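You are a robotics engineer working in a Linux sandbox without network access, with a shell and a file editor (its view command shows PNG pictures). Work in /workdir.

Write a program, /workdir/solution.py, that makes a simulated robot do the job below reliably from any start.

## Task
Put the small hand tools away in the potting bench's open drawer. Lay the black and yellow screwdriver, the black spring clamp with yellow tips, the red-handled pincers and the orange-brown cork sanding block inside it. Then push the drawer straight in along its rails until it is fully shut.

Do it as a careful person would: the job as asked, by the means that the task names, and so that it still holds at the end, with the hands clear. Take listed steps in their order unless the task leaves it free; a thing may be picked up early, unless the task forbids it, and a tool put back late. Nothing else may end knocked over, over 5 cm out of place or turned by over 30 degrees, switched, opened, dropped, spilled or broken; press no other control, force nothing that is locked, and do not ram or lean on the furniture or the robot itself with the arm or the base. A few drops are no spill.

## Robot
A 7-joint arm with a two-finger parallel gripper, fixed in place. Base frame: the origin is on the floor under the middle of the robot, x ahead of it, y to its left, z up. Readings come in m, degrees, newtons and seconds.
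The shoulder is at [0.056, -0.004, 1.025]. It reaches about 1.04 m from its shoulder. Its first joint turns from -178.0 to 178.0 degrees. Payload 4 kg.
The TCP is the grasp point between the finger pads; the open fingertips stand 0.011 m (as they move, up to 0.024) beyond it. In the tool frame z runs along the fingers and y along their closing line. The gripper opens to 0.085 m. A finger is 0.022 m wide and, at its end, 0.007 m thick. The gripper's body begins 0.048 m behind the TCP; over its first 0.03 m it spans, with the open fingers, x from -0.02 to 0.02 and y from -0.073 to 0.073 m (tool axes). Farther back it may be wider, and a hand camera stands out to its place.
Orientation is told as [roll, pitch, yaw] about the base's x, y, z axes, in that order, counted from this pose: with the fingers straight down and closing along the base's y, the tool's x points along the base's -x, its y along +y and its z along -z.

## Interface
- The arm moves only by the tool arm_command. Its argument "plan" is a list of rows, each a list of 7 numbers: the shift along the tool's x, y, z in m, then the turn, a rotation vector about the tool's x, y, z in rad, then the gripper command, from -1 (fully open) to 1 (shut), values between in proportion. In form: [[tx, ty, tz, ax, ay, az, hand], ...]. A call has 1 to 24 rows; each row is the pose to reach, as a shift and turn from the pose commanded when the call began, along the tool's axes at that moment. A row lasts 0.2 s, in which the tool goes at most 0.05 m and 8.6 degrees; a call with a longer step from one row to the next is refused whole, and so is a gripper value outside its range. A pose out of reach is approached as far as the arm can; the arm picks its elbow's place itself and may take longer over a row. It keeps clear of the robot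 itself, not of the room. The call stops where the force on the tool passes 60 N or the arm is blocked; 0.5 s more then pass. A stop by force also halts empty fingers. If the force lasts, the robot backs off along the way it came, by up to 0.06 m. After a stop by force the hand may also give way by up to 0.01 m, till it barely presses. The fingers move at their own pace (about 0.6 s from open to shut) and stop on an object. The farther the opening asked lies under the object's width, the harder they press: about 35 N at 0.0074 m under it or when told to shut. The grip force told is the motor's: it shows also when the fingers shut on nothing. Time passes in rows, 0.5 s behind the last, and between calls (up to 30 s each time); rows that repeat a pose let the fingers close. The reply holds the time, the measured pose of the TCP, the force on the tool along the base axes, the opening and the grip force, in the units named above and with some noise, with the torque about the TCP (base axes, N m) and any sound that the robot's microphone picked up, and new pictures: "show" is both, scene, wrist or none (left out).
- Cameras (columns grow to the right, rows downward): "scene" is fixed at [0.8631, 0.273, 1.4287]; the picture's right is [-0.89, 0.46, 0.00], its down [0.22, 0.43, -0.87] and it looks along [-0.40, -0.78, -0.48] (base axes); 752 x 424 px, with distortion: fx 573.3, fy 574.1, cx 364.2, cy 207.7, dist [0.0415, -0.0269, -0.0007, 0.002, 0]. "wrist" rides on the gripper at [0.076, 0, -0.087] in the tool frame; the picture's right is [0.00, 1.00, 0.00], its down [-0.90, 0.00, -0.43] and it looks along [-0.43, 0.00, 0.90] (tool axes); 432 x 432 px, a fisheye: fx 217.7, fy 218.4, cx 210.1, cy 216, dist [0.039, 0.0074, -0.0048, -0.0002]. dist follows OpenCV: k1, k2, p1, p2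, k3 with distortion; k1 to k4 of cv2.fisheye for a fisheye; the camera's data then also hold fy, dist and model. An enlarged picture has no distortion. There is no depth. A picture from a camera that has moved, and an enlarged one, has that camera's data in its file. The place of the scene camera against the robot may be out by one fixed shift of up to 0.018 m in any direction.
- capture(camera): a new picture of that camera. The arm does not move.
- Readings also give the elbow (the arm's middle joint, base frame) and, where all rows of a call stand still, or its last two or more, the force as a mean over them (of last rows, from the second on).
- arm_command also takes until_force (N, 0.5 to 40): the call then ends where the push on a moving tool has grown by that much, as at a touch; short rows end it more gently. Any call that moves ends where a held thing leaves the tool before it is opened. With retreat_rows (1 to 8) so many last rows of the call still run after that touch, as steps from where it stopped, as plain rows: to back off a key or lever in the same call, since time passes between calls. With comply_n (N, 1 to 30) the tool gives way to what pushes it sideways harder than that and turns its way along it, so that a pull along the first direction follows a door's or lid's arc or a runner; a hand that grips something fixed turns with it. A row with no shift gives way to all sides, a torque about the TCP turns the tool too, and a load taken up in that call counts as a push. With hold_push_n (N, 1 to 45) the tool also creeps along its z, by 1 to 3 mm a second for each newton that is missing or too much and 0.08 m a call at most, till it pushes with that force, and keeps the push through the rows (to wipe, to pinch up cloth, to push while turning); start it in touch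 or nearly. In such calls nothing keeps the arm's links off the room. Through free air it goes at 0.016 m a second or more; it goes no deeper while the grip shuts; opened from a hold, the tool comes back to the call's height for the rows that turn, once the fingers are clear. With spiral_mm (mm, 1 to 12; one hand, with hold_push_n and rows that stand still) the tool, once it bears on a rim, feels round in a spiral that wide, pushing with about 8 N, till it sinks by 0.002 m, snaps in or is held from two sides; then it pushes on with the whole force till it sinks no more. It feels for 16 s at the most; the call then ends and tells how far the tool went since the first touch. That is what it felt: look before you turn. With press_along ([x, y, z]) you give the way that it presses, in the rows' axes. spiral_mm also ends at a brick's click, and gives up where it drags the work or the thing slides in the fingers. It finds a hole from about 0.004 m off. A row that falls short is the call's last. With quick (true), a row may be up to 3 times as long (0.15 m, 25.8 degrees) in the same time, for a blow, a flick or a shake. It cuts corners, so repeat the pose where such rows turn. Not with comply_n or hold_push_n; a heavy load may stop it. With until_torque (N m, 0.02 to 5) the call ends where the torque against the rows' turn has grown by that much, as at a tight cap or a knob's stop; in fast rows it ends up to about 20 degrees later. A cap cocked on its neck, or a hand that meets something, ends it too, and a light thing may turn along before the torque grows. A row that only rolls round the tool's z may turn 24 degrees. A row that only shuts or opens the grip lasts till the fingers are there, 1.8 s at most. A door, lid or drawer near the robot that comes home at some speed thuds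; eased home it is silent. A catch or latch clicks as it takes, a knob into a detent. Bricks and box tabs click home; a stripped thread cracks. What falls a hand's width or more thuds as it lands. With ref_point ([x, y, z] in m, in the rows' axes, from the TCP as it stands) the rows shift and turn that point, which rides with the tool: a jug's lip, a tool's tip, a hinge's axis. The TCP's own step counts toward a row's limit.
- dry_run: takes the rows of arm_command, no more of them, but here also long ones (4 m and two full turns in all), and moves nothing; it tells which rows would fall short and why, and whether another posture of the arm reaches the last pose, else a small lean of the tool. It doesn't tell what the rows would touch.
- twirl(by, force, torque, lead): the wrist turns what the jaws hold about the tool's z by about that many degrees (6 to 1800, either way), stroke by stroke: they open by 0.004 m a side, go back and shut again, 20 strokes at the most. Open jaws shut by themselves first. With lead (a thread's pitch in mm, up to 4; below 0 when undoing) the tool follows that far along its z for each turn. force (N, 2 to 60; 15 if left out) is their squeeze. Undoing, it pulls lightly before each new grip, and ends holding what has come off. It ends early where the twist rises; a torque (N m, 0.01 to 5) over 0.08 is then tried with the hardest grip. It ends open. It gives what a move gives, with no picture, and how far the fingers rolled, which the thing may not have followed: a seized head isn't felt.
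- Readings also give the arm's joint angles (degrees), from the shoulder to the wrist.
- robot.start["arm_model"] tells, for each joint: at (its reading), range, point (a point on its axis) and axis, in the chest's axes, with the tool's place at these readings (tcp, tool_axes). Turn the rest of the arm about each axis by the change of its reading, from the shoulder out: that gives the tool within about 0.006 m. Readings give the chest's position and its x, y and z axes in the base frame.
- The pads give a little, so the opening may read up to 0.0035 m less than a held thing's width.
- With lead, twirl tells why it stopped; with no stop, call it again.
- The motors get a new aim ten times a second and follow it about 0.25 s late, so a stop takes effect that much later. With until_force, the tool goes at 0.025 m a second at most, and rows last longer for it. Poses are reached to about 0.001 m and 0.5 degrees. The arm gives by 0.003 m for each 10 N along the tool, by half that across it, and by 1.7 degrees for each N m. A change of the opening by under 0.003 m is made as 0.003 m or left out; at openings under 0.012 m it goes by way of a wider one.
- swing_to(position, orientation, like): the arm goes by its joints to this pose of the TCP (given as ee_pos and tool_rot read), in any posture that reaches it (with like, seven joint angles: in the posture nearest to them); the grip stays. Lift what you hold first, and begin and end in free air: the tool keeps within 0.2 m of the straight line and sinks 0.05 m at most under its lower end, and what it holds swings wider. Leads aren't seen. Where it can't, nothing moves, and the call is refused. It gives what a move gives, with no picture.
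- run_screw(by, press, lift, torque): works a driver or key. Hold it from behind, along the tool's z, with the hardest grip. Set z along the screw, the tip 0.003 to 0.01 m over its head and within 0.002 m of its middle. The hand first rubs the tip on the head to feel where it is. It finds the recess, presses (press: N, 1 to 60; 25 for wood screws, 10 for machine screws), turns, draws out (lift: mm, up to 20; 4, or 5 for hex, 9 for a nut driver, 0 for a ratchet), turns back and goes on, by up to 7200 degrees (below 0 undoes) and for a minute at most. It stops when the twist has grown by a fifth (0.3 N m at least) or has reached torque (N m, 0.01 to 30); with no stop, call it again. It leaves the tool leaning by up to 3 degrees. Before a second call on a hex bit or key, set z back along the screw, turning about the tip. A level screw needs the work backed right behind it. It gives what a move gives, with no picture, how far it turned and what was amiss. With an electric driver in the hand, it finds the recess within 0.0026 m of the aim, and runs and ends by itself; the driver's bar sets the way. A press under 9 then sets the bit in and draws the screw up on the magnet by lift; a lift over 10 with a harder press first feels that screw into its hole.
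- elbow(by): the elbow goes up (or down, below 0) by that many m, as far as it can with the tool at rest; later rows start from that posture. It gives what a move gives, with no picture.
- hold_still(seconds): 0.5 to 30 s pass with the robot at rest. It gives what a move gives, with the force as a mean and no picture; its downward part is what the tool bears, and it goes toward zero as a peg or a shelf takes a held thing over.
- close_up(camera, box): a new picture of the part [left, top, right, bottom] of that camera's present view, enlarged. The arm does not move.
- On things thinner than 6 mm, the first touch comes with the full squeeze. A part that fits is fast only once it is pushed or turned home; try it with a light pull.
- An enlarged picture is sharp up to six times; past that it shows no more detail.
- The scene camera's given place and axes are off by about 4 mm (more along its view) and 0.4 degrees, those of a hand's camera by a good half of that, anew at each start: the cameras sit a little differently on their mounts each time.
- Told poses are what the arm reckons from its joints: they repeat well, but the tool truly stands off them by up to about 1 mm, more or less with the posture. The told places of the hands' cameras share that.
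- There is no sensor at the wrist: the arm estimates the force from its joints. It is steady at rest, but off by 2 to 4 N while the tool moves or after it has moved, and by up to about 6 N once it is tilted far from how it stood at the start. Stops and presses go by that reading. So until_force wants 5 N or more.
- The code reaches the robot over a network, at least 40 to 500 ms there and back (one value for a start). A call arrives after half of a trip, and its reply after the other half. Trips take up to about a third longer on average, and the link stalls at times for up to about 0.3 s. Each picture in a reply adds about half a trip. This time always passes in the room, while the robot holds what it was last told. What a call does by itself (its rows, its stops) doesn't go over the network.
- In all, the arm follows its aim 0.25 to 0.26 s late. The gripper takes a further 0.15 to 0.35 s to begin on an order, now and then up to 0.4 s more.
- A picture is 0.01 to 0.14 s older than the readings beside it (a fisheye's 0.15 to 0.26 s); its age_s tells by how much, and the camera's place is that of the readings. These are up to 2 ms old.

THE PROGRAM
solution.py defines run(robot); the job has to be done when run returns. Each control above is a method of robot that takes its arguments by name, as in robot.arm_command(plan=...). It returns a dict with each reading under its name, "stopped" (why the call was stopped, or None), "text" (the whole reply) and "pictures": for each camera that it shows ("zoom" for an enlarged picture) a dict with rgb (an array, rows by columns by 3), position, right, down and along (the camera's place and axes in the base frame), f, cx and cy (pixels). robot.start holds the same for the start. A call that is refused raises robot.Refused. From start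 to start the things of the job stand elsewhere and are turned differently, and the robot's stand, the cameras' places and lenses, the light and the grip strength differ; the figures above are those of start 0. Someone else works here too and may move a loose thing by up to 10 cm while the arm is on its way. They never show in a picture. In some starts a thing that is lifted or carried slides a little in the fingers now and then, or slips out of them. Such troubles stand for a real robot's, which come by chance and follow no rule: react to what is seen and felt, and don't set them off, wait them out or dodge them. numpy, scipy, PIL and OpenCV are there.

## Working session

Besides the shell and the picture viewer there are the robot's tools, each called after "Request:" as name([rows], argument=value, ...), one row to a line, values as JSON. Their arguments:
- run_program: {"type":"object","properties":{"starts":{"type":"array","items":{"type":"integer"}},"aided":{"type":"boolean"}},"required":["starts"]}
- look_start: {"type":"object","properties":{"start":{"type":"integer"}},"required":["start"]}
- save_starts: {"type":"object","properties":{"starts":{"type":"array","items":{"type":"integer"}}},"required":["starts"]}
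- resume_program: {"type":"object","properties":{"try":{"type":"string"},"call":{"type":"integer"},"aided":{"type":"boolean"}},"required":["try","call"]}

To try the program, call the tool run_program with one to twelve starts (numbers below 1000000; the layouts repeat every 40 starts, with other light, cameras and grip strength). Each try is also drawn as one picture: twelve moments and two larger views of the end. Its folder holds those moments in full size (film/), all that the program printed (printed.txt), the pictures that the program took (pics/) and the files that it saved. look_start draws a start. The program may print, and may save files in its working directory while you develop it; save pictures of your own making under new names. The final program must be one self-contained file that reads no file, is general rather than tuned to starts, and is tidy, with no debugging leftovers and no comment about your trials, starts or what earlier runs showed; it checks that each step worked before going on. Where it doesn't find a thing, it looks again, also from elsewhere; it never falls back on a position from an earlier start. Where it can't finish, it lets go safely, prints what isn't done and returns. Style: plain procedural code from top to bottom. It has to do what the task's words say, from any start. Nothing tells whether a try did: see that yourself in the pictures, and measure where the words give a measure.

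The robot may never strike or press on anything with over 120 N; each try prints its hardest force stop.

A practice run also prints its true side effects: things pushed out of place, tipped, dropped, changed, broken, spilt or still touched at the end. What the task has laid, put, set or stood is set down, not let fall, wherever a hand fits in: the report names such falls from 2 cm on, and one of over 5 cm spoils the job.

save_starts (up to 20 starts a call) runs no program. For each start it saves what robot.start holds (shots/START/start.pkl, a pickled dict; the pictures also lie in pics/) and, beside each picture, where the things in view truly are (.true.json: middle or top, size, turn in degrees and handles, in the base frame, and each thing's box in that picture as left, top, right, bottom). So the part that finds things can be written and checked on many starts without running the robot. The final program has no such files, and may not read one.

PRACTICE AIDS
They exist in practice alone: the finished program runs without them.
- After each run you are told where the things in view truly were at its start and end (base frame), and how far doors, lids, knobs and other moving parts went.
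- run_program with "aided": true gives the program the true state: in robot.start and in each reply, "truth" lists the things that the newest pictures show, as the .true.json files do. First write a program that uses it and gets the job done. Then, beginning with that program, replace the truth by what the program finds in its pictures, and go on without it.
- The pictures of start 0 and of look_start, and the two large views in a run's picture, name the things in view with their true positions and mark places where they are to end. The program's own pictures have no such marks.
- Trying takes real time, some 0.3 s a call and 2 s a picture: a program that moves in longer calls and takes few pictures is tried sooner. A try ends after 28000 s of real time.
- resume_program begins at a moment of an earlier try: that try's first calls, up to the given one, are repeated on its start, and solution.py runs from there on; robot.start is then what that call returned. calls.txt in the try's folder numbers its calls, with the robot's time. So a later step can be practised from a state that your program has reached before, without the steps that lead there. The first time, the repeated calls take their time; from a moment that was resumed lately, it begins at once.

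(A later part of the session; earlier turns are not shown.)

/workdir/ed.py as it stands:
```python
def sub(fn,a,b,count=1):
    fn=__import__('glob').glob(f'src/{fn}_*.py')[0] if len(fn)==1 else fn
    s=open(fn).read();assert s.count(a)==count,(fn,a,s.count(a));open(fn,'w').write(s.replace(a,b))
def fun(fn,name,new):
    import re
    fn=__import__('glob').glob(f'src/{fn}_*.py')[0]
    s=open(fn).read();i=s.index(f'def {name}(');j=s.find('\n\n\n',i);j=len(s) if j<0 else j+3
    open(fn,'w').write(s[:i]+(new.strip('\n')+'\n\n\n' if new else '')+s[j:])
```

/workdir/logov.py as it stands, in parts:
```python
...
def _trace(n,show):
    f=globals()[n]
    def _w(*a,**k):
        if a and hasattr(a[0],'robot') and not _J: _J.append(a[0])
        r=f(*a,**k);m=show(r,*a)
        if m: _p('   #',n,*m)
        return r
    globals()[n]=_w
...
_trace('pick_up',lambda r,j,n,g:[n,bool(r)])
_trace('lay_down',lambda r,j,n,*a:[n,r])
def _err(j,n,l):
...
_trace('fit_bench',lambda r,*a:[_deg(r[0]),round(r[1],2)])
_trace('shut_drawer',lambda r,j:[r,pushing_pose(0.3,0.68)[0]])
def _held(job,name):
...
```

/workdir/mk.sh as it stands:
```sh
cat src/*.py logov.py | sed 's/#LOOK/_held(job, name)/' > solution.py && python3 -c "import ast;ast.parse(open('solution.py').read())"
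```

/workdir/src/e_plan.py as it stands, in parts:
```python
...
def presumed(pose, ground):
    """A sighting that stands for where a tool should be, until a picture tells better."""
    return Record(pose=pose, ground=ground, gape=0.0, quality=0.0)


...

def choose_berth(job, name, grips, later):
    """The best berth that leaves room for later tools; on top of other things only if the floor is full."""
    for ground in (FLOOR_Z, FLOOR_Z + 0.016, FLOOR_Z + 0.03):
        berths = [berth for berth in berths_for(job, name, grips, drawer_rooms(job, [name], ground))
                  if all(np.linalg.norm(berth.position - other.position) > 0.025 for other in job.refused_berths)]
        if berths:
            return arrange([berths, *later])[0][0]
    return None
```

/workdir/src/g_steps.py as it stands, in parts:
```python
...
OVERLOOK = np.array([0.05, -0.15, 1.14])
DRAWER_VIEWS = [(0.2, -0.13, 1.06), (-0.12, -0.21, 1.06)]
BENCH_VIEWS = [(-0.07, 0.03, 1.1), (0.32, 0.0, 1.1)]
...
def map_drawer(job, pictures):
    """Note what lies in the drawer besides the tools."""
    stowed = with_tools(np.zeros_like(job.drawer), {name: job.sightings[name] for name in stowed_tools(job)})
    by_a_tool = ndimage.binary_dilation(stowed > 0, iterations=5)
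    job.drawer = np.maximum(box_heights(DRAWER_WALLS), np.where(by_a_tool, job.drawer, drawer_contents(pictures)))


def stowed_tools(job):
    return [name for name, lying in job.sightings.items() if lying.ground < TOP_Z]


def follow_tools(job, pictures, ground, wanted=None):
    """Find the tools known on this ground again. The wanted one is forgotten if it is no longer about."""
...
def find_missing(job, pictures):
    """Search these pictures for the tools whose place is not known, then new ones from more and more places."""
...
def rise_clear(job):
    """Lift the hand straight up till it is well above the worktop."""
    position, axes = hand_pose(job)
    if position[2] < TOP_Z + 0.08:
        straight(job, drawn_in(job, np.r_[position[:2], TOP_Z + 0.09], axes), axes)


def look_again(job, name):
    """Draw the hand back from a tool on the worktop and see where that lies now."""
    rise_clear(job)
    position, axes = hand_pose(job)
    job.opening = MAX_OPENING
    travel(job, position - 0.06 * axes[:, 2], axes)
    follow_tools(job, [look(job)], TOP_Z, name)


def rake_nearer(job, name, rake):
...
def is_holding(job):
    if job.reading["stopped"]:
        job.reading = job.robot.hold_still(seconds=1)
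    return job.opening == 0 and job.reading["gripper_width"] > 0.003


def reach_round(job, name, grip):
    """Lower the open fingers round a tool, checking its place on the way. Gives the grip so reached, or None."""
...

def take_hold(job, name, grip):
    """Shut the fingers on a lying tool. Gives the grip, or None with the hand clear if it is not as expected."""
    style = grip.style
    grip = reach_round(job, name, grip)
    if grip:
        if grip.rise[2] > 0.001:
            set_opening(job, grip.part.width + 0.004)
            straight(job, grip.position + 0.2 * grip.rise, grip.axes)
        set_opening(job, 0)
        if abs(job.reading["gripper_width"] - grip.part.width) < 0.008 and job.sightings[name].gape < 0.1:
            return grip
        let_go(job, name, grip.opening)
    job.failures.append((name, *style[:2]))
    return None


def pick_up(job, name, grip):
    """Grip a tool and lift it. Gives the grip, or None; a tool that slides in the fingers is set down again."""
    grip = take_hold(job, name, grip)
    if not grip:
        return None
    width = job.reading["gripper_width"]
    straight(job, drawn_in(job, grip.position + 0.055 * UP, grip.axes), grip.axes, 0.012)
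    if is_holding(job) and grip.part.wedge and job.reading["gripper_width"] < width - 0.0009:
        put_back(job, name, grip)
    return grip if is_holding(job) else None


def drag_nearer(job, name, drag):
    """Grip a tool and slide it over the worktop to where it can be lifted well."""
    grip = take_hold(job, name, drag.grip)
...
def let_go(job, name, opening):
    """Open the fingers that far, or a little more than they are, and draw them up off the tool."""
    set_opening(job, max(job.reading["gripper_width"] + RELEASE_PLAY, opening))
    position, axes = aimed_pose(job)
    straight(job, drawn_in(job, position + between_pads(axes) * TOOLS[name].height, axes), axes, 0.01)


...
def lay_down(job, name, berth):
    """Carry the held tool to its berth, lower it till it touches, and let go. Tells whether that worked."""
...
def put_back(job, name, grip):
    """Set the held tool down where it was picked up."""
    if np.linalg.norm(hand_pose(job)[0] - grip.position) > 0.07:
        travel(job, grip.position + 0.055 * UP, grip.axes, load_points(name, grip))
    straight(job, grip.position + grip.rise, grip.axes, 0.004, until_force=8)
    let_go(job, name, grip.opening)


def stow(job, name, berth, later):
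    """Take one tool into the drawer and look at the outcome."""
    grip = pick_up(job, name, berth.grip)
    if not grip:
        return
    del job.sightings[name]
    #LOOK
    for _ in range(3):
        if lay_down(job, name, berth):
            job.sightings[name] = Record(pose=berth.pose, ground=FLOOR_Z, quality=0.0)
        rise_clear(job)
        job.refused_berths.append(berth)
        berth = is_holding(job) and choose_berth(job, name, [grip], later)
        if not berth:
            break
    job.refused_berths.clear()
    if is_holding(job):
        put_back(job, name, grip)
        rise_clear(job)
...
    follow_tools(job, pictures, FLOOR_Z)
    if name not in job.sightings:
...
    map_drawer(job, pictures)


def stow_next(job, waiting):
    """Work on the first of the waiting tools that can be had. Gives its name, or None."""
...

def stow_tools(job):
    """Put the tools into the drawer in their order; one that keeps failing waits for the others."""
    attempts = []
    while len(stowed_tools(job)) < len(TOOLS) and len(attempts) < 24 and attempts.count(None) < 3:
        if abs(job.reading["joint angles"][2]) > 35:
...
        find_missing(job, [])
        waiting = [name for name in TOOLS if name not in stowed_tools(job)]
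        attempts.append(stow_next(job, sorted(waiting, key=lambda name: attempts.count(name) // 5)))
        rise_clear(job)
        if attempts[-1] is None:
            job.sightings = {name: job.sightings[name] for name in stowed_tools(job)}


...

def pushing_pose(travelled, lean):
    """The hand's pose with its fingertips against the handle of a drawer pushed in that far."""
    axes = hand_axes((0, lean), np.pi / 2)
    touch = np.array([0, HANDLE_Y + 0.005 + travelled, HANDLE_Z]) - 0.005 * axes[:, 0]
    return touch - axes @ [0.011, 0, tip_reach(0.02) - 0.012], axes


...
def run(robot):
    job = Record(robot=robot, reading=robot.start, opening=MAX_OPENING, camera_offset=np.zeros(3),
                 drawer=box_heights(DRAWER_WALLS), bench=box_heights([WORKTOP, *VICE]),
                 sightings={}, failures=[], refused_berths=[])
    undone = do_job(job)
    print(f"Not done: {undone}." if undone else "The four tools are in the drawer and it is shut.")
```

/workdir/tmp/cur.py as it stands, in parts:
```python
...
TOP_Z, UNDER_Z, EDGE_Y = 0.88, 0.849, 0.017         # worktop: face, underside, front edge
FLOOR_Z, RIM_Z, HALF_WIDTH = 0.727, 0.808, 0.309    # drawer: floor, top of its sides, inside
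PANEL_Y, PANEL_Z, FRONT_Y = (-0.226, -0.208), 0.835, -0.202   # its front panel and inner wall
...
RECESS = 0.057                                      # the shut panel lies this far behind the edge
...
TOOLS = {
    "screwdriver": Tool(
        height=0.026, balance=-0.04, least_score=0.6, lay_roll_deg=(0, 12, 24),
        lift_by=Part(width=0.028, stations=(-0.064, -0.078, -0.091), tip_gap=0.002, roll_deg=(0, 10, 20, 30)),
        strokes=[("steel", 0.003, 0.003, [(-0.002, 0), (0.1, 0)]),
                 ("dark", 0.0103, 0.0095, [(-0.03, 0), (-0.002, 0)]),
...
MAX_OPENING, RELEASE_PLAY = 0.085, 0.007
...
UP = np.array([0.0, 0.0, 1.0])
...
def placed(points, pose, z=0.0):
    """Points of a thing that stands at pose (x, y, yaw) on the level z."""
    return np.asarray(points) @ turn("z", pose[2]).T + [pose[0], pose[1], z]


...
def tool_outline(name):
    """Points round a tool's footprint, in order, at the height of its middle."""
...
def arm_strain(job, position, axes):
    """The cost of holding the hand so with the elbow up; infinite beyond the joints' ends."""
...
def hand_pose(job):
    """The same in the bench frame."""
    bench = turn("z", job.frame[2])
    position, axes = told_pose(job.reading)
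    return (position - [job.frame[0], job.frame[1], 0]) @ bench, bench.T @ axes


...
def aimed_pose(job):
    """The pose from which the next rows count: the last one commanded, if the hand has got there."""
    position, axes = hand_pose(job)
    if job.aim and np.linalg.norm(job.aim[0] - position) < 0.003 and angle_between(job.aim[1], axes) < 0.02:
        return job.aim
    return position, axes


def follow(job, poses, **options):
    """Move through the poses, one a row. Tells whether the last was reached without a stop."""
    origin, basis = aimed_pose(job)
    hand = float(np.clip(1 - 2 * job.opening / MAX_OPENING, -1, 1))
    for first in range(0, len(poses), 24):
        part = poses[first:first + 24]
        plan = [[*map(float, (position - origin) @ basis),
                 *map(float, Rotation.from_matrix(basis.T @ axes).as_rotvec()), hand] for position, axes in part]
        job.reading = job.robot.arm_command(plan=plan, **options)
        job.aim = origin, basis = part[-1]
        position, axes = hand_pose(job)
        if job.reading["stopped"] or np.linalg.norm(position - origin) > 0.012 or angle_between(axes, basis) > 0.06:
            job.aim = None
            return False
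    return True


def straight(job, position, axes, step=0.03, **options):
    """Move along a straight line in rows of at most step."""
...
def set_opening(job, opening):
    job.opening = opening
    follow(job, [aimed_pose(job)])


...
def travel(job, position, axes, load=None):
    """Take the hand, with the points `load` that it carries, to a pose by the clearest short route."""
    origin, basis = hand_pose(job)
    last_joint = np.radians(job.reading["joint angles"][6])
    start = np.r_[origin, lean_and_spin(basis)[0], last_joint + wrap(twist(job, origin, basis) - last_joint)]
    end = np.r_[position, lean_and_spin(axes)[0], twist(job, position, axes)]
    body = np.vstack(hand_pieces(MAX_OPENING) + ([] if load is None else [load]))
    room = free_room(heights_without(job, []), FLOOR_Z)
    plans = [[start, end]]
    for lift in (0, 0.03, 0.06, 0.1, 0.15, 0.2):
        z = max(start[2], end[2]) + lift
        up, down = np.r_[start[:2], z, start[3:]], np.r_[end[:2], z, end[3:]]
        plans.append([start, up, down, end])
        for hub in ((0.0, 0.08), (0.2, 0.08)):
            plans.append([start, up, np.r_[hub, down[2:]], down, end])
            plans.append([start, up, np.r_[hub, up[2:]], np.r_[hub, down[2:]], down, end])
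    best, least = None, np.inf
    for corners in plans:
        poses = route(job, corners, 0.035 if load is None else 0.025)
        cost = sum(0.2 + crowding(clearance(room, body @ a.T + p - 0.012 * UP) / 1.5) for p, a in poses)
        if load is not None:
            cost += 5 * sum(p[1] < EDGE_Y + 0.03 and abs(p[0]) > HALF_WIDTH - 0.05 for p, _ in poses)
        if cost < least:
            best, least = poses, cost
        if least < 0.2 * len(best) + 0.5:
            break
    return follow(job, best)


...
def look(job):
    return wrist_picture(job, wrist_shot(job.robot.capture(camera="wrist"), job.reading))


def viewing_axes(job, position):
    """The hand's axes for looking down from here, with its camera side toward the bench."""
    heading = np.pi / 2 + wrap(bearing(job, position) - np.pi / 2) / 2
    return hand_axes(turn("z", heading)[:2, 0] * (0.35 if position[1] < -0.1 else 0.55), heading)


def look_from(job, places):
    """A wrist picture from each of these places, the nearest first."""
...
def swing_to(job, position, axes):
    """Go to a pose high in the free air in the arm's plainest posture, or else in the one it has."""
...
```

```bash
cd /workdir && python3 - <<'E'
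from ed import *
sub('f','''    origin, basis = hand_pose(job)
    last_joint''','''    origin, basis = aimed_pose(job)
    last_joint''')
fun('g','look_again','''
def look_again(job, name):
    """Draw the hand back from a tool and see where that lies now."""
    rise_clear(job)
    position, axes = hand_pose(job)
    job.opening = MAX_OPENING
    travel(job, position - 0.06 * axes[:, 2], axes)
    follow_tools(job, [look(job)], job.sightings[name].ground, name)
''')
fun('g','take_hold','''
def take_hold(job, name, planned):
    """Shut the fingers on a lying tool. Gives the grip, or None if it is not as expected."""
    grip = reach_round(job, name, planned)
    if grip:
        if grip.rise[2] > 0.001:
            set_opening(job, grip.part.width + 0.004)
            straight(job, grip.position + 0.2 * grip.rise, grip.axes)
        set_opening(job, 0)
        if abs(job.reading["gripper_width"] - grip.part.width) < 0.008 and job.sightings[name].gape < 0.1:
            return grip
        let_go(job, name, grip.opening)
        look_again(job, name)
    job.failures.append((name, *planned.style[:2]))
    return None
''')
sub('g','''        put_back(job, name, grip)
    return grip if is_holding(job) else None
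''','''        put_back(job, name, grip)
    if is_holding(job):
        return grip
    look_again(job, name)
    return None
''')
fun('g','stow','''
def stow(job, name, berth, later):
    """Take one tool into the drawer, to another berth if this one is blocked, and look at the outcome."""
    grip = pick_up(job, name, berth.grip)
    if not grip:
        return
    del job.sightings[name]
    #LOOK
    blocked = []
    while berth and not lay_down(job, name, berth):
        rise_clear(job)
        blocked.append(berth)
        berth = is_holding(job) and len(blocked) < 3 and choose_berth(job, name, [grip], later, blocked)
    if berth:
        job.laid.add(name)
        job.sightings[name] = presumed(berth.pose, FLOOR_Z)
    elif is_holding(job):
        put_back(job, name, grip)
    rise_clear(job)
    pictures = look_from(job, DRAWER_VIEWS)
    follow_tools(job, pictures, FLOOR_Z, name)
    if name not in job.sightings:
        find_missing(job, pictures + look_from(job, BENCH_VIEWS))
    if berth:
        job.sightings.setdefault(name, presumed(berth.pose, FLOOR_Z))
    map_drawer(job, pictures)
''')
sub('e','def choose_berth(job, name, grips, later):','def choose_berth(job, name, grips, later, blocked=()):')
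sub('e','job.refused_berths','blocked')
fun('g','stow_tools','''
def waiting_tools(job, attempts):
    """The tools still to be laid, in their order; one that keeps failing waits for the others.

    A tool that has fallen into the drawer may be propped on something, so it is laid anew if it can be lifted out.
    """
    done = [name for name in stowed_tools(job) if name in job.laid or attempts.count(name) > 6
            or placed(tool_outline(name), job.sightings[name].pose)[:, 1].max() > EDGE_Y - 0.005]
    return sorted((name for name in TOOLS if name not in done), key=lambda name: attempts.count(name) // 5)


def stow_tools(job):
    """Put the tools into the drawer."""
    attempts = []
    while waiting_tools(job, attempts) and len(attempts) < 28 and attempts.count(None) < 3:
        if abs(job.reading["joint angles"][2]) > 35:
            travel(job, OVERLOOK, viewing_axes(job, OVERLOOK))
            swing_to(job, OVERLOOK, viewing_axes(job, OVERLOOK))
        find_missing(job, [])
        attempts.append(stow_next(job, waiting_tools(job, attempts)))
        rise_clear(job)
        if attempts[-1] is None:
            job.sightings = {name: job.sightings[name] for name in stowed_tools(job)}
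''')
fun('g','shut_drawer','''
def is_home(job):
    return hand_pose(job)[0][1] > pushing_pose(STROKE - 0.006, 0.68)[0][1]


def push_on(job, pose, step, force):
    """Push to a pose or till the drawer is home. If it resists before, ease off and try once more."""
    for _ in range(2):
        if straight(job, *pose, step, until_force=force) or is_home(job):
            return True
        position, axes = hand_pose(job)
        straight(job, position - [0, 0.01, 0], axes)
    return False


def shut_drawer(job):
    """Push the drawer in by its handle, tipping the hand to pass under the worktop. Tells whether it is home."""
    for lean in (0.1, 0.0, -0.1, -0.2, -0.3):
        position, axes = pushing_pose(-0.025, lean)
        if arm_strain(job, position, axes) < 99:
            break
    job.opening = 0.02
    shut = (travel(job, position + 0.17 * UP, axes) and straight(job, position, axes, until_force=12)
            and push_on(job, pushing_pose(0.1, 0.1), 0.01, 25)
            and push_on(job, pushing_pose(STROKE - 0.06, 0.68), 0.01, 25)
            and push_on(job, pushing_pose(STROKE + 0.015, 0.68), 0.004, 14))
    position, axes = hand_pose(job)
    straight(job, position - [0, 0.1 if position[1] > -0.1 else 0.01, 0], axes)
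    rise_clear(job)
    return shut
''')
sub('g','def pushing_pose(','STROKE = EDGE_Y + RECESS - PANEL_Y[0]\n\n\ndef pushing_pose(')
sub('g','failures=[], refused_berths=[])','failures=[], laid=set())')
sub('logov.py','''_trace('lay_down',''','''_trace('put_back',lambda r,j,n,g:[n])
_trace('lay_down',''')
E
sh mk.sh
```

```text
(no output)
```

Request:
run_program(starts=[9,12,14,19,7,11], aided=true)

```text
start 9: the program ran to its end; ended at 378 s after 114 calls; force stops 0; side effects: none; picture: runs/020_start9/film.png
truly, at the start (base frame, m): cross-head screwdriver middle [0.593, 0.473, 0.893], turned 48.0 degrees; left potting bench drawer inside top [0.412, 0.524, 0.727], turned -45.0 degrees; spring clamp middle [0.438, 0.636, 0.892], turned -26.0 degrees; pincers middle [0.565, 0.562, 0.887], turned -131.0 degrees; sanding block middle [0.501, 0.739, 0.895], turned -84.0 degrees; left potting bench drawer middle [0.344, 0.455, 0.759], slid to 0.3 (shut 0.0, open 0.385)
truly, at the end (base frame, m): left potting bench drawer middle [0.556, 0.667, 0.759], slid to 0.0 (shut 0.0, open 0.385); vice screw bar middle [0.168, 0.691, 0.926], turned to 0.0 degrees (shut 0.0, open 200.0); vice jaw middle [0.221, 0.744, 0.95], slid to 0.0 (shut 0.0, open 0.08)
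truly, parts that move: left potting bench drawer slides from 0 (shut) to 385 (open) mm: 300 at the start, -0 to 300 on the way, 0 at the end; vice screw bar turns from 0 (shut) to 200 (open) degrees: 0 at the start, 0 to 0 on the way, 0 at the end; vice jaw slides from 0 (shut) to 80 (open) mm: 0 at the start, 0 to 0 on the way, 0 at the end; pincers handle turns from 0 (shut) to 35 (open) degrees: 0 at the start, 0 to 4.3 on the way, 4.3 at the end
The four tools are in the drawer and it is shut.

start 12: the program ran to its end; ended at 371 s after 126 calls; force stops 0; side effects: none; picture: runs/020_start12/film.png
truly, at the start (base frame, m): cross-head screwdriver middle [0.822, 0.196, 0.893], turned -98.0 degrees; left potting bench drawer inside top [0.612, 0.079, 0.727], turned -90.0 degrees; spring clamp middle [0.782, -0.122, 0.892], turned 76.0 degrees; pincers middle [0.681, -0.219, 0.887], turned -65.0 degrees; sanding block middle [0.71, 0.194, 0.895], turned -129.0 degrees; left potting bench drawer middle [0.515, 0.079, 0.759], slid to 0.3 (shut 0.0, open 0.385); vice screw bar middle [0.558, 0.37, 0.926], turned to 0.0 degrees (shut 0.0, open 200.0); vice jaw middle [0.633, 0.37, 0.95], slid to 0.0 (shut 0.0, open 0.08); folding rule middle [0.484, 0.199, 0.744], turned -90.0 degrees; masking tape middle [0.504, -0.091, 0.739], turned -90.0 degrees; pincers handle middle [0.665, -0.221, 0.887], turned to 0.0 degrees (shut 0.0, open 35.0); pencil middle [0.554, 0.179, 0.731], turned -90.0 degrees
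truly, at the end (base frame, m): left potting bench drawer middle [0.815, 0.079, 0.759], slid to 0.0 (shut 0.0, open 0.385); vice screw bar middle [0.558, 0.37, 0.926], turned to 0.0 degrees (shut 0.0, open 200.0); vice jaw middle [0.633, 0.37, 0.95], slid to 0.0 (shut 0.0, open 0.08)
truly, parts that move: left potting bench drawer slides from 0 (shut) to 385 (open) mm: 300 at the start, -0 to 300 on the way, 0 at the end; vice screw bar turns from 0 (shut) to 200 (open) degrees: 0 at the start, 0 to 0 on the way, 0 at the end; vice jaw slides from 0 (shut) to 80 (open) mm: 0 at the start, 0 to 0 on the way, 0 at the end; pincers handle turns from 0 (shut) to 35 (open) degrees: 0 at the start, 0 to 6.8 on the way, 0.2 at the end
The four tools are in the drawer and it is shut.

start 14: the program ran to its end; ended at 476 s after 157 calls; force stops 0; side effects: none; picture: runs/020_start14/film.png
truly, at the start (base frame, m): cross-head screwdriver middle [0.601, -0.53, 0.893], turned -45.0 degrees; left potting bench drawer inside top [0.489, -0.447, 0.727], turned -135.0 degrees; spring clamp middle [0.538, -0.588, 0.892], turned 135.0 degrees; pincers middle [0.258, -0.8, 0.887], turned 49.0 degrees; sanding block middle [0.743, -0.461, 0.895], turned 28.0 degrees; left potting bench drawer middle [0.42, -0.379, 0.759], slid to 0.3 (shut 0.0, open 0.385); vice screw bar middle [0.656, -0.203, 0.926], turned to 0.0 degrees (shut 0.0, open 200.0); vice jaw middle [0.709, -0.256, 0.95], slid to 0.0 (shut 0.0, open 0.08); folding rule middle [0.483, -0.272, 0.744], turned -135.0 degrees
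truly, at the end (base frame, m): left potting bench drawer middle [0.632, -0.591, 0.759], slid to 0.0 (shut 0.0, open 0.385); vice screw bar middle [0.656, -0.203, 0.926], turned to 0.0 degrees (shut 0.0, open 200.0); vice jaw middle [0.709, -0.256, 0.95], slid to 0.0 (shut 0.0, open 0.08)
truly, parts that move: left potting bench drawer slides from 0 (shut) to 385 (open) mm: 300 at the start, -0 to 300 on the way, 0 at the end; vice screw bar turns from 0 (shut) to 200 (open) degrees: 0 at the start, 0 to 0 on the way, 0 at the end; vice jaw slides from 0 (shut) to 80 (open) mm: 0 at the start, 0 to 0 on the way, 0 at the end; pincers handle turns from 0 (shut) to 35 (open) degrees: 0 at the start, 0 to 7.2 on the way, 0.1 at the end; right potting bench drawer slides from 0 (shut) to 385 (open) mm: 0 at the start, 0 to 0 on the way, 0 at the end
The four tools are in the drawer and it is shut.

start 19: the program ran to its end; ended at 335 s after 125 calls; force stops 0; side effects: none; picture: runs/020_start19/film.png
truly, at the start (base frame, m): cross-head screwdriver middle [0.108, 0.81, 0.893], turned 176.0 degrees; left potting bench drawer inside top [0.221, 0.562, 0.727], turned 0.0 degrees; spring clamp middle [0.294, 0.624, 0.892], turned 149.0 degrees; pincers middle [0.551, 0.649, 0.887], turned 138.0 degrees; sanding block middle [0.074, 0.693, 0.895], turned -36.0 degrees; left potting bench drawer middle [0.221, 0.465, 0.759], slid to 0.3 (shut 0.0, open 0.385); vice screw bar middle [-0.07, 0.508, 0.926], turned to 0.0 degrees (shut 0.0, open 200.0); vice jaw middle [-0.07, 0.583, 0.95], slid to 0.0 (shut 0.0, open 0.08); folding rule middle [0.101, 0.434, 0.744], turned 0.0 degrees; pencil middle [0.121, 0.504, 0.731], turned 0.0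 degrees
truly, at the end (base frame, m): cross-head screwdriver middle [0.238, 0.542, 0.74], turned 169.0 degrees; left potting bench drawer inside top [0.221, 0.562, 0.727], turned 0.0 degrees; spring clamp middle [0.126, 0.537, 0.742], turned -30.0 degrees; pincers middle [0.567, 0.667, 0.887], turned 134.0 degrees; sanding block middle [0.074, 0.693, 0.895], turned -36.0 degrees; left potting bench drawer middle [0.221, 0.465, 0.759], slid to 0.3 (shut 0.0, open 0.385); pincers handle middle [0.582, 0.673, 0.887], turned to 0.0 degrees (shut 0.0, open 35.0); plant label middle [0.57, 0.8, 0.881], turned 90.0 degrees; clay plant pot middle [0.74, 0.778, 0.95], turned 90.0 degrees; masking tape middle [0.391, 0.454, 0.739], turned 0.0 degrees
truly, parts that move: left potting bench drawer slides from 0 (shut) to 385 (open) mm: 300 at the start, 300 to 300 on the way, 300 at the end; vice screw bar turns from 0 (shut) to 200 (open) degrees: 0 at the start, 0 to 0 on the way, 0 at the end; vice jaw slides from 0 (shut) to 80 (open) mm: 0 at the start, 0 to 0 on the way, 0 at the end; pincers handle turns from 0 (shut) to 35 (open) degrees: 0 at the start, 0 to 0 on the way, 0 at the end; right potting bench drawer slides from 0 (shut) to 385 (open) mm: 0 at the start, 0 to 0 on the way, 0 at the end
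Not done: the drawer is still open and lacks the pincers, the sanding block.

start 7: the program ran to its end; ended at 434 s after 139 calls; force stops 0; side effects: none; picture: runs/020_start7/film.png
truly, at the start (base frame, m): cross-head screwdriver middle [0.654, -0.422, 0.893], turned 131.0 degrees; left potting bench drawer inside top [0.559, -0.377, 0.727], turned -135.0 degrees; spring clamp middle [0.603, -0.609, 0.892], turned 147.0 degrees; pincers middle [0.263, -0.759, 0.887], turned 55.0 degrees; sanding block middle [0.794, -0.391, 0.895], turned -108.0 degrees; left potting bench drawer middle [0.491, -0.308, 0.759], slid to 0.3 (shut 0.0, open 0.385)
truly, at the end (base frame, m): left potting bench drawer middle [0.703, -0.52, 0.759], slid to 0.0 (shut 0.0, open 0.385); vice screw bar middle [0.727, -0.133, 0.926], turned to 0.0 degrees (shut 0.0, open 200.0); vice jaw middle [0.78, -0.185, 0.95], slid to 0.0 (shut 0.0, open 0.08)
truly, parts that move: left potting bench drawer slides from 0 (shut) to 385 (open) mm: 300 at the start, -0 to 300 on the way, 0 at the end; vice screw bar turns from 0 (shut) to 200 (open) degrees: 0 at the start, 0 to 0 on the way, 0 at the end; vice jaw slides from 0 (shut) to 80 (open) mm: 0 at the start, 0 to 0 on the way, 0 at the end; pincers handle turns from 0 (shut) to 35 (open) degrees: 0 at the start, 0 to 0 on the way, 0 at the end; right potting bench drawer slides from 0 (shut) to 385 (open) mm: 0 at the start, 0 to 0 on the way, 0 at the end
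The four tools are in the drawer and it is shut.

start 11: the program ran to its end; ended at 356 s after 113 calls; force stops 0; side effects: none; picture: runs/020_start11/film.png
truly, at the start (base frame, m): cross-head screwdriver middle [0.83, 0.235, 0.893], turned -35.0 degrees; left potting bench drawer inside top [0.624, 0.1, 0.727], turned -45.0 degrees; spring clamp middle [0.726, 0.104, 0.892], turned -169.0 degrees; pincers middle [0.84, -0.044, 0.887], turned -26.0 degrees; sanding block middle [0.588, 0.225, 0.895], turned 79.0 degrees; left potting bench drawer middle [0.556, 0.031, 0.759], slid to 0.3 (shut 0.0, open 0.385)
truly, at the end (base frame, m): left potting bench drawer middle [0.768, 0.243, 0.759], slid to 0.0 (shut 0.0, open 0.385); vice screw bar middle [0.38, 0.267, 0.926], turned to 0.0 degrees (shut 0.0, open 200.0); vice jaw middle [0.433, 0.32, 0.95], slid to 0.0 (shut 0.0, open 0.08)
truly, parts that move: left potting bench drawer slides from 0 (shut) to 385 (open) mm: 300 at the start, -0 to 300 on the way, 0 at the end; pincers handle turns from 0 (shut) to 35 (open) degrees: 0 at the start, 0 to 1.3 on the way, 1.3 at the end; vice screw bar turns from 0 (shut) to 200 (open) degrees: 0 at the start, 0 to 0 on the way, 0 at the end; vice jaw slides from 0 (shut) to 80 (open) mm: 0 at the start, 0 to 0 on the way, 0 at the end
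The four tools are in the drawer and it is shut.
```

```bash
cd /workdir && ls && wc -l src/*.py && cat lg.sh mk.sh && sh lg.sh runs/020_start19 220
```

```text
aid.py
dev.py
ed.py
lg.sh
logov.py
mk.sh
pics
runs
sheet.py
shots
solution.py
src
start0
tmp
  182 src/a_head.py
  190 src/b_shapes.py
   87 src/c_bench.py
  195 src/d_see.py
  292 src/e_plan.py
  147 src/f_move.py
  361 src/g_steps.py
 1454 total
# brief log: comment lines and stops only
grep -E '^   #|!!' $1/log.txt | sed -e 's/stopped in row/row/; s/the force on the tool changed by as much as was asked.*/FORCE/; s/; the commanded pose.*//; s/array//g; s/  */ /g' | cut -c1-${2:-170}
cat src/*.py logov.py | sed 's/#LOOK/_held(job, name)/' > solution.py && python3 -c "import ast;ast.parse(open('solution.py').read())"
 # fit_bench [12.4 6.5 -0.2] 0.49
 # refine_frame True err [ 1.4 -0.5 -0.2] cam [0.039 2.199 3.319]
 # fit_bench [-0.6 -0.9 0.4] 0.45
 # refine_frame True err [ 0.8 -1.4 0.2] cam [0.477 1.944 3.426]
 # survey [scre [-112.8 250.5 179.4] T 0.68/1.00 err[-0.1 -0.7 3.6]] [spri [ 86.8 85.2 147.6] T 0.62/1.00 err[-0.9 -4.8 -1.2]] [pinc [331.5 93.5 138.3] T 0.76/1.00 err[ 2.7 -0.9 0.4]]
 # follow_tools [scre [-112.5 251.8 175.8] T 0.64/0.93 err[-0.4 -2. -0. ]]
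 # follow_tools [scre [-113.3 191.4 177.6] T 0.82/0.95 err[-0.9 0.3 0.8]]
 # rake_nearer screwdriver None cost 2.2 want [-113.6 175.5 179.4] got [-113.3 191.4 177.6]
 # choose_berth screwdriver (([ 18., -24., 170.]), 'g0.727 slide 0.000 cost 2.9 grip 2.5', ([180.013, 6. , -64. , -10.001, 22. ]), ([10., 21.]))
 # follow_tools [scre [-111.7 193. 177.2] T 0.85/1.00 err[-2.5 -1.4 0.4]]
 # follow_tools [scre [-112.1 192.1 177.2] T 0.83/0.94 err[-2. -0.4 0.4]]
 # pick_up screwdriver True
 # held screwdriver [-56. 1. 13.] tilt 0
 # held screwdriver [-56. 1. 13.] tilt 12
 # held screwdriver [-56. 1. 13.] tilt 12
 # lay_down screwdriver True
 # follow_tools [scre [ 18.1 -16.4 168.7] D 0.85/1.00 err[-1.5 -2.6 -0.1]]
 # choose_berth spring clamp (([-102., -48., -30.]), 'g0.727 slide 0.036 cost 5.6 grip 0.9', ([180.013, 0. , 15. , -4. , 22. ]), ([1., 3.]))
 # follow_tools [spri [ 83.8 83. 148.2] T 0.65/1.00 err[ 0.5 -1.4 -0.6]]
 # follow_tools [spri [ 83.9 82.8 148.2] T 0.61/1.00 err[ 0.4 -1.3 -0.6]]
52 168.2 straight<pick_up:spring clamp<stow:spring clamp [ 61. 95.8 956.2] F [0.5, 0.8, 0.1] w 0.0 20.5 [ 73 58 7 29 -5 89 -101] !! row 5: the held thing left the tool
 # follow_tools [spri [ 82.5 86. 148.9] T 0.62/1.00 err[-2. -0.5 0.1]]
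 # pick_up spring clamp False
 # choose_berth spring clamp (([-102., -48., -30.]), 'g0.727 slide 0.036 cost 5.5 grip 0.9', ([180.013, 0. , 15. , -4. , 22. ]), ([1., 3.]))
 # follow_tools [spri [ 81.3 89.1 148.9] T 0.66/1.00 err[ 0.7 -2.5 0. ]]
 # follow_tools [spri [ 79.2 88.9 148.8] T 0.63/1.00 err[ 2.4 -1.3 -0. ]]
 # pick_up spring clamp True
 # held spring clamp [28. 23. 11.] tilt 1
 # held spring clamp [31. 21. 11.] tilt 8
 # held spring clamp [31. 21. 12.] tilt 8
71 226.2 straight<lay_down:spring clamp<stow:spring clamp [-79.3 -60.5 757.3] F [-0.9, 1.2, 0.8] w 0.0555 23.6 [ 65 49 -26 97 34 38 41] !! row 16: FORCE
 # lay_down spring clamp True
 # follow_tools [spri [-107.4 -38.8 -29.2] D 0.60/1.00 err[-2.2 2.3 0.9]]
 # follow_tools [pinc [329. 93.2 138.1] T 0.78/0.95 err[4.3 1. 0.3]]
 # follow_tools [pinc [330.7 92.3 138.1] T 0.73/0.62 err[2.4 0.5 0.3]]
 # follow_tools [pinc [335.4 99.2 134.2] T 0.76/0.97 err[ 2.8 0.9 -0.6]]
 # drag_nearer pincers [ 0. 13.001 58. -22.002 22. ] cost 2.7 want [ 11.7 106.1 138.3] got [335.4 99.2 134.2]
 # follow_tools [pinc [335.4 98.9 134.3] T 0.80/0.95 err[ 2.6 1.1 -0.5]]
 # follow_tools [pinc [335.4 99.4 133.8] T 0.74/0.59 err[ 3. 0.8 -1. ]]
 # follow_tools [pinc [340. 104.2 132.7] T 0.77/0.87 err[ 2.6 0.6 -0.2]]
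 # drag_nearer pincers [ 0. 20.001 58. -22.002 22. ] cost 2.7 want [230.3 131.8 104.2] got [340. 104.2 132.7]
 # follow_tools [pinc [339.3 103.1 132.5] T 0.79/0.74 err[ 2.2 1.9 -0.3]]
 # follow_tools [pinc [340.3 103.4 132.4] T 0.72/0.52 err[ 1.8 0.9 -0.5]]
 # follow_tools [pinc [346.8 109.6 133.3] T 0.75/0.80 err[ 2.2 1.1 -0.5]]
 # drag_nearer pincers [ 0. 30.002 58. -22.002 22. ] cost 2.2 want [320.9 110.2 72.7] got [346.8 109.6 133.3]
```

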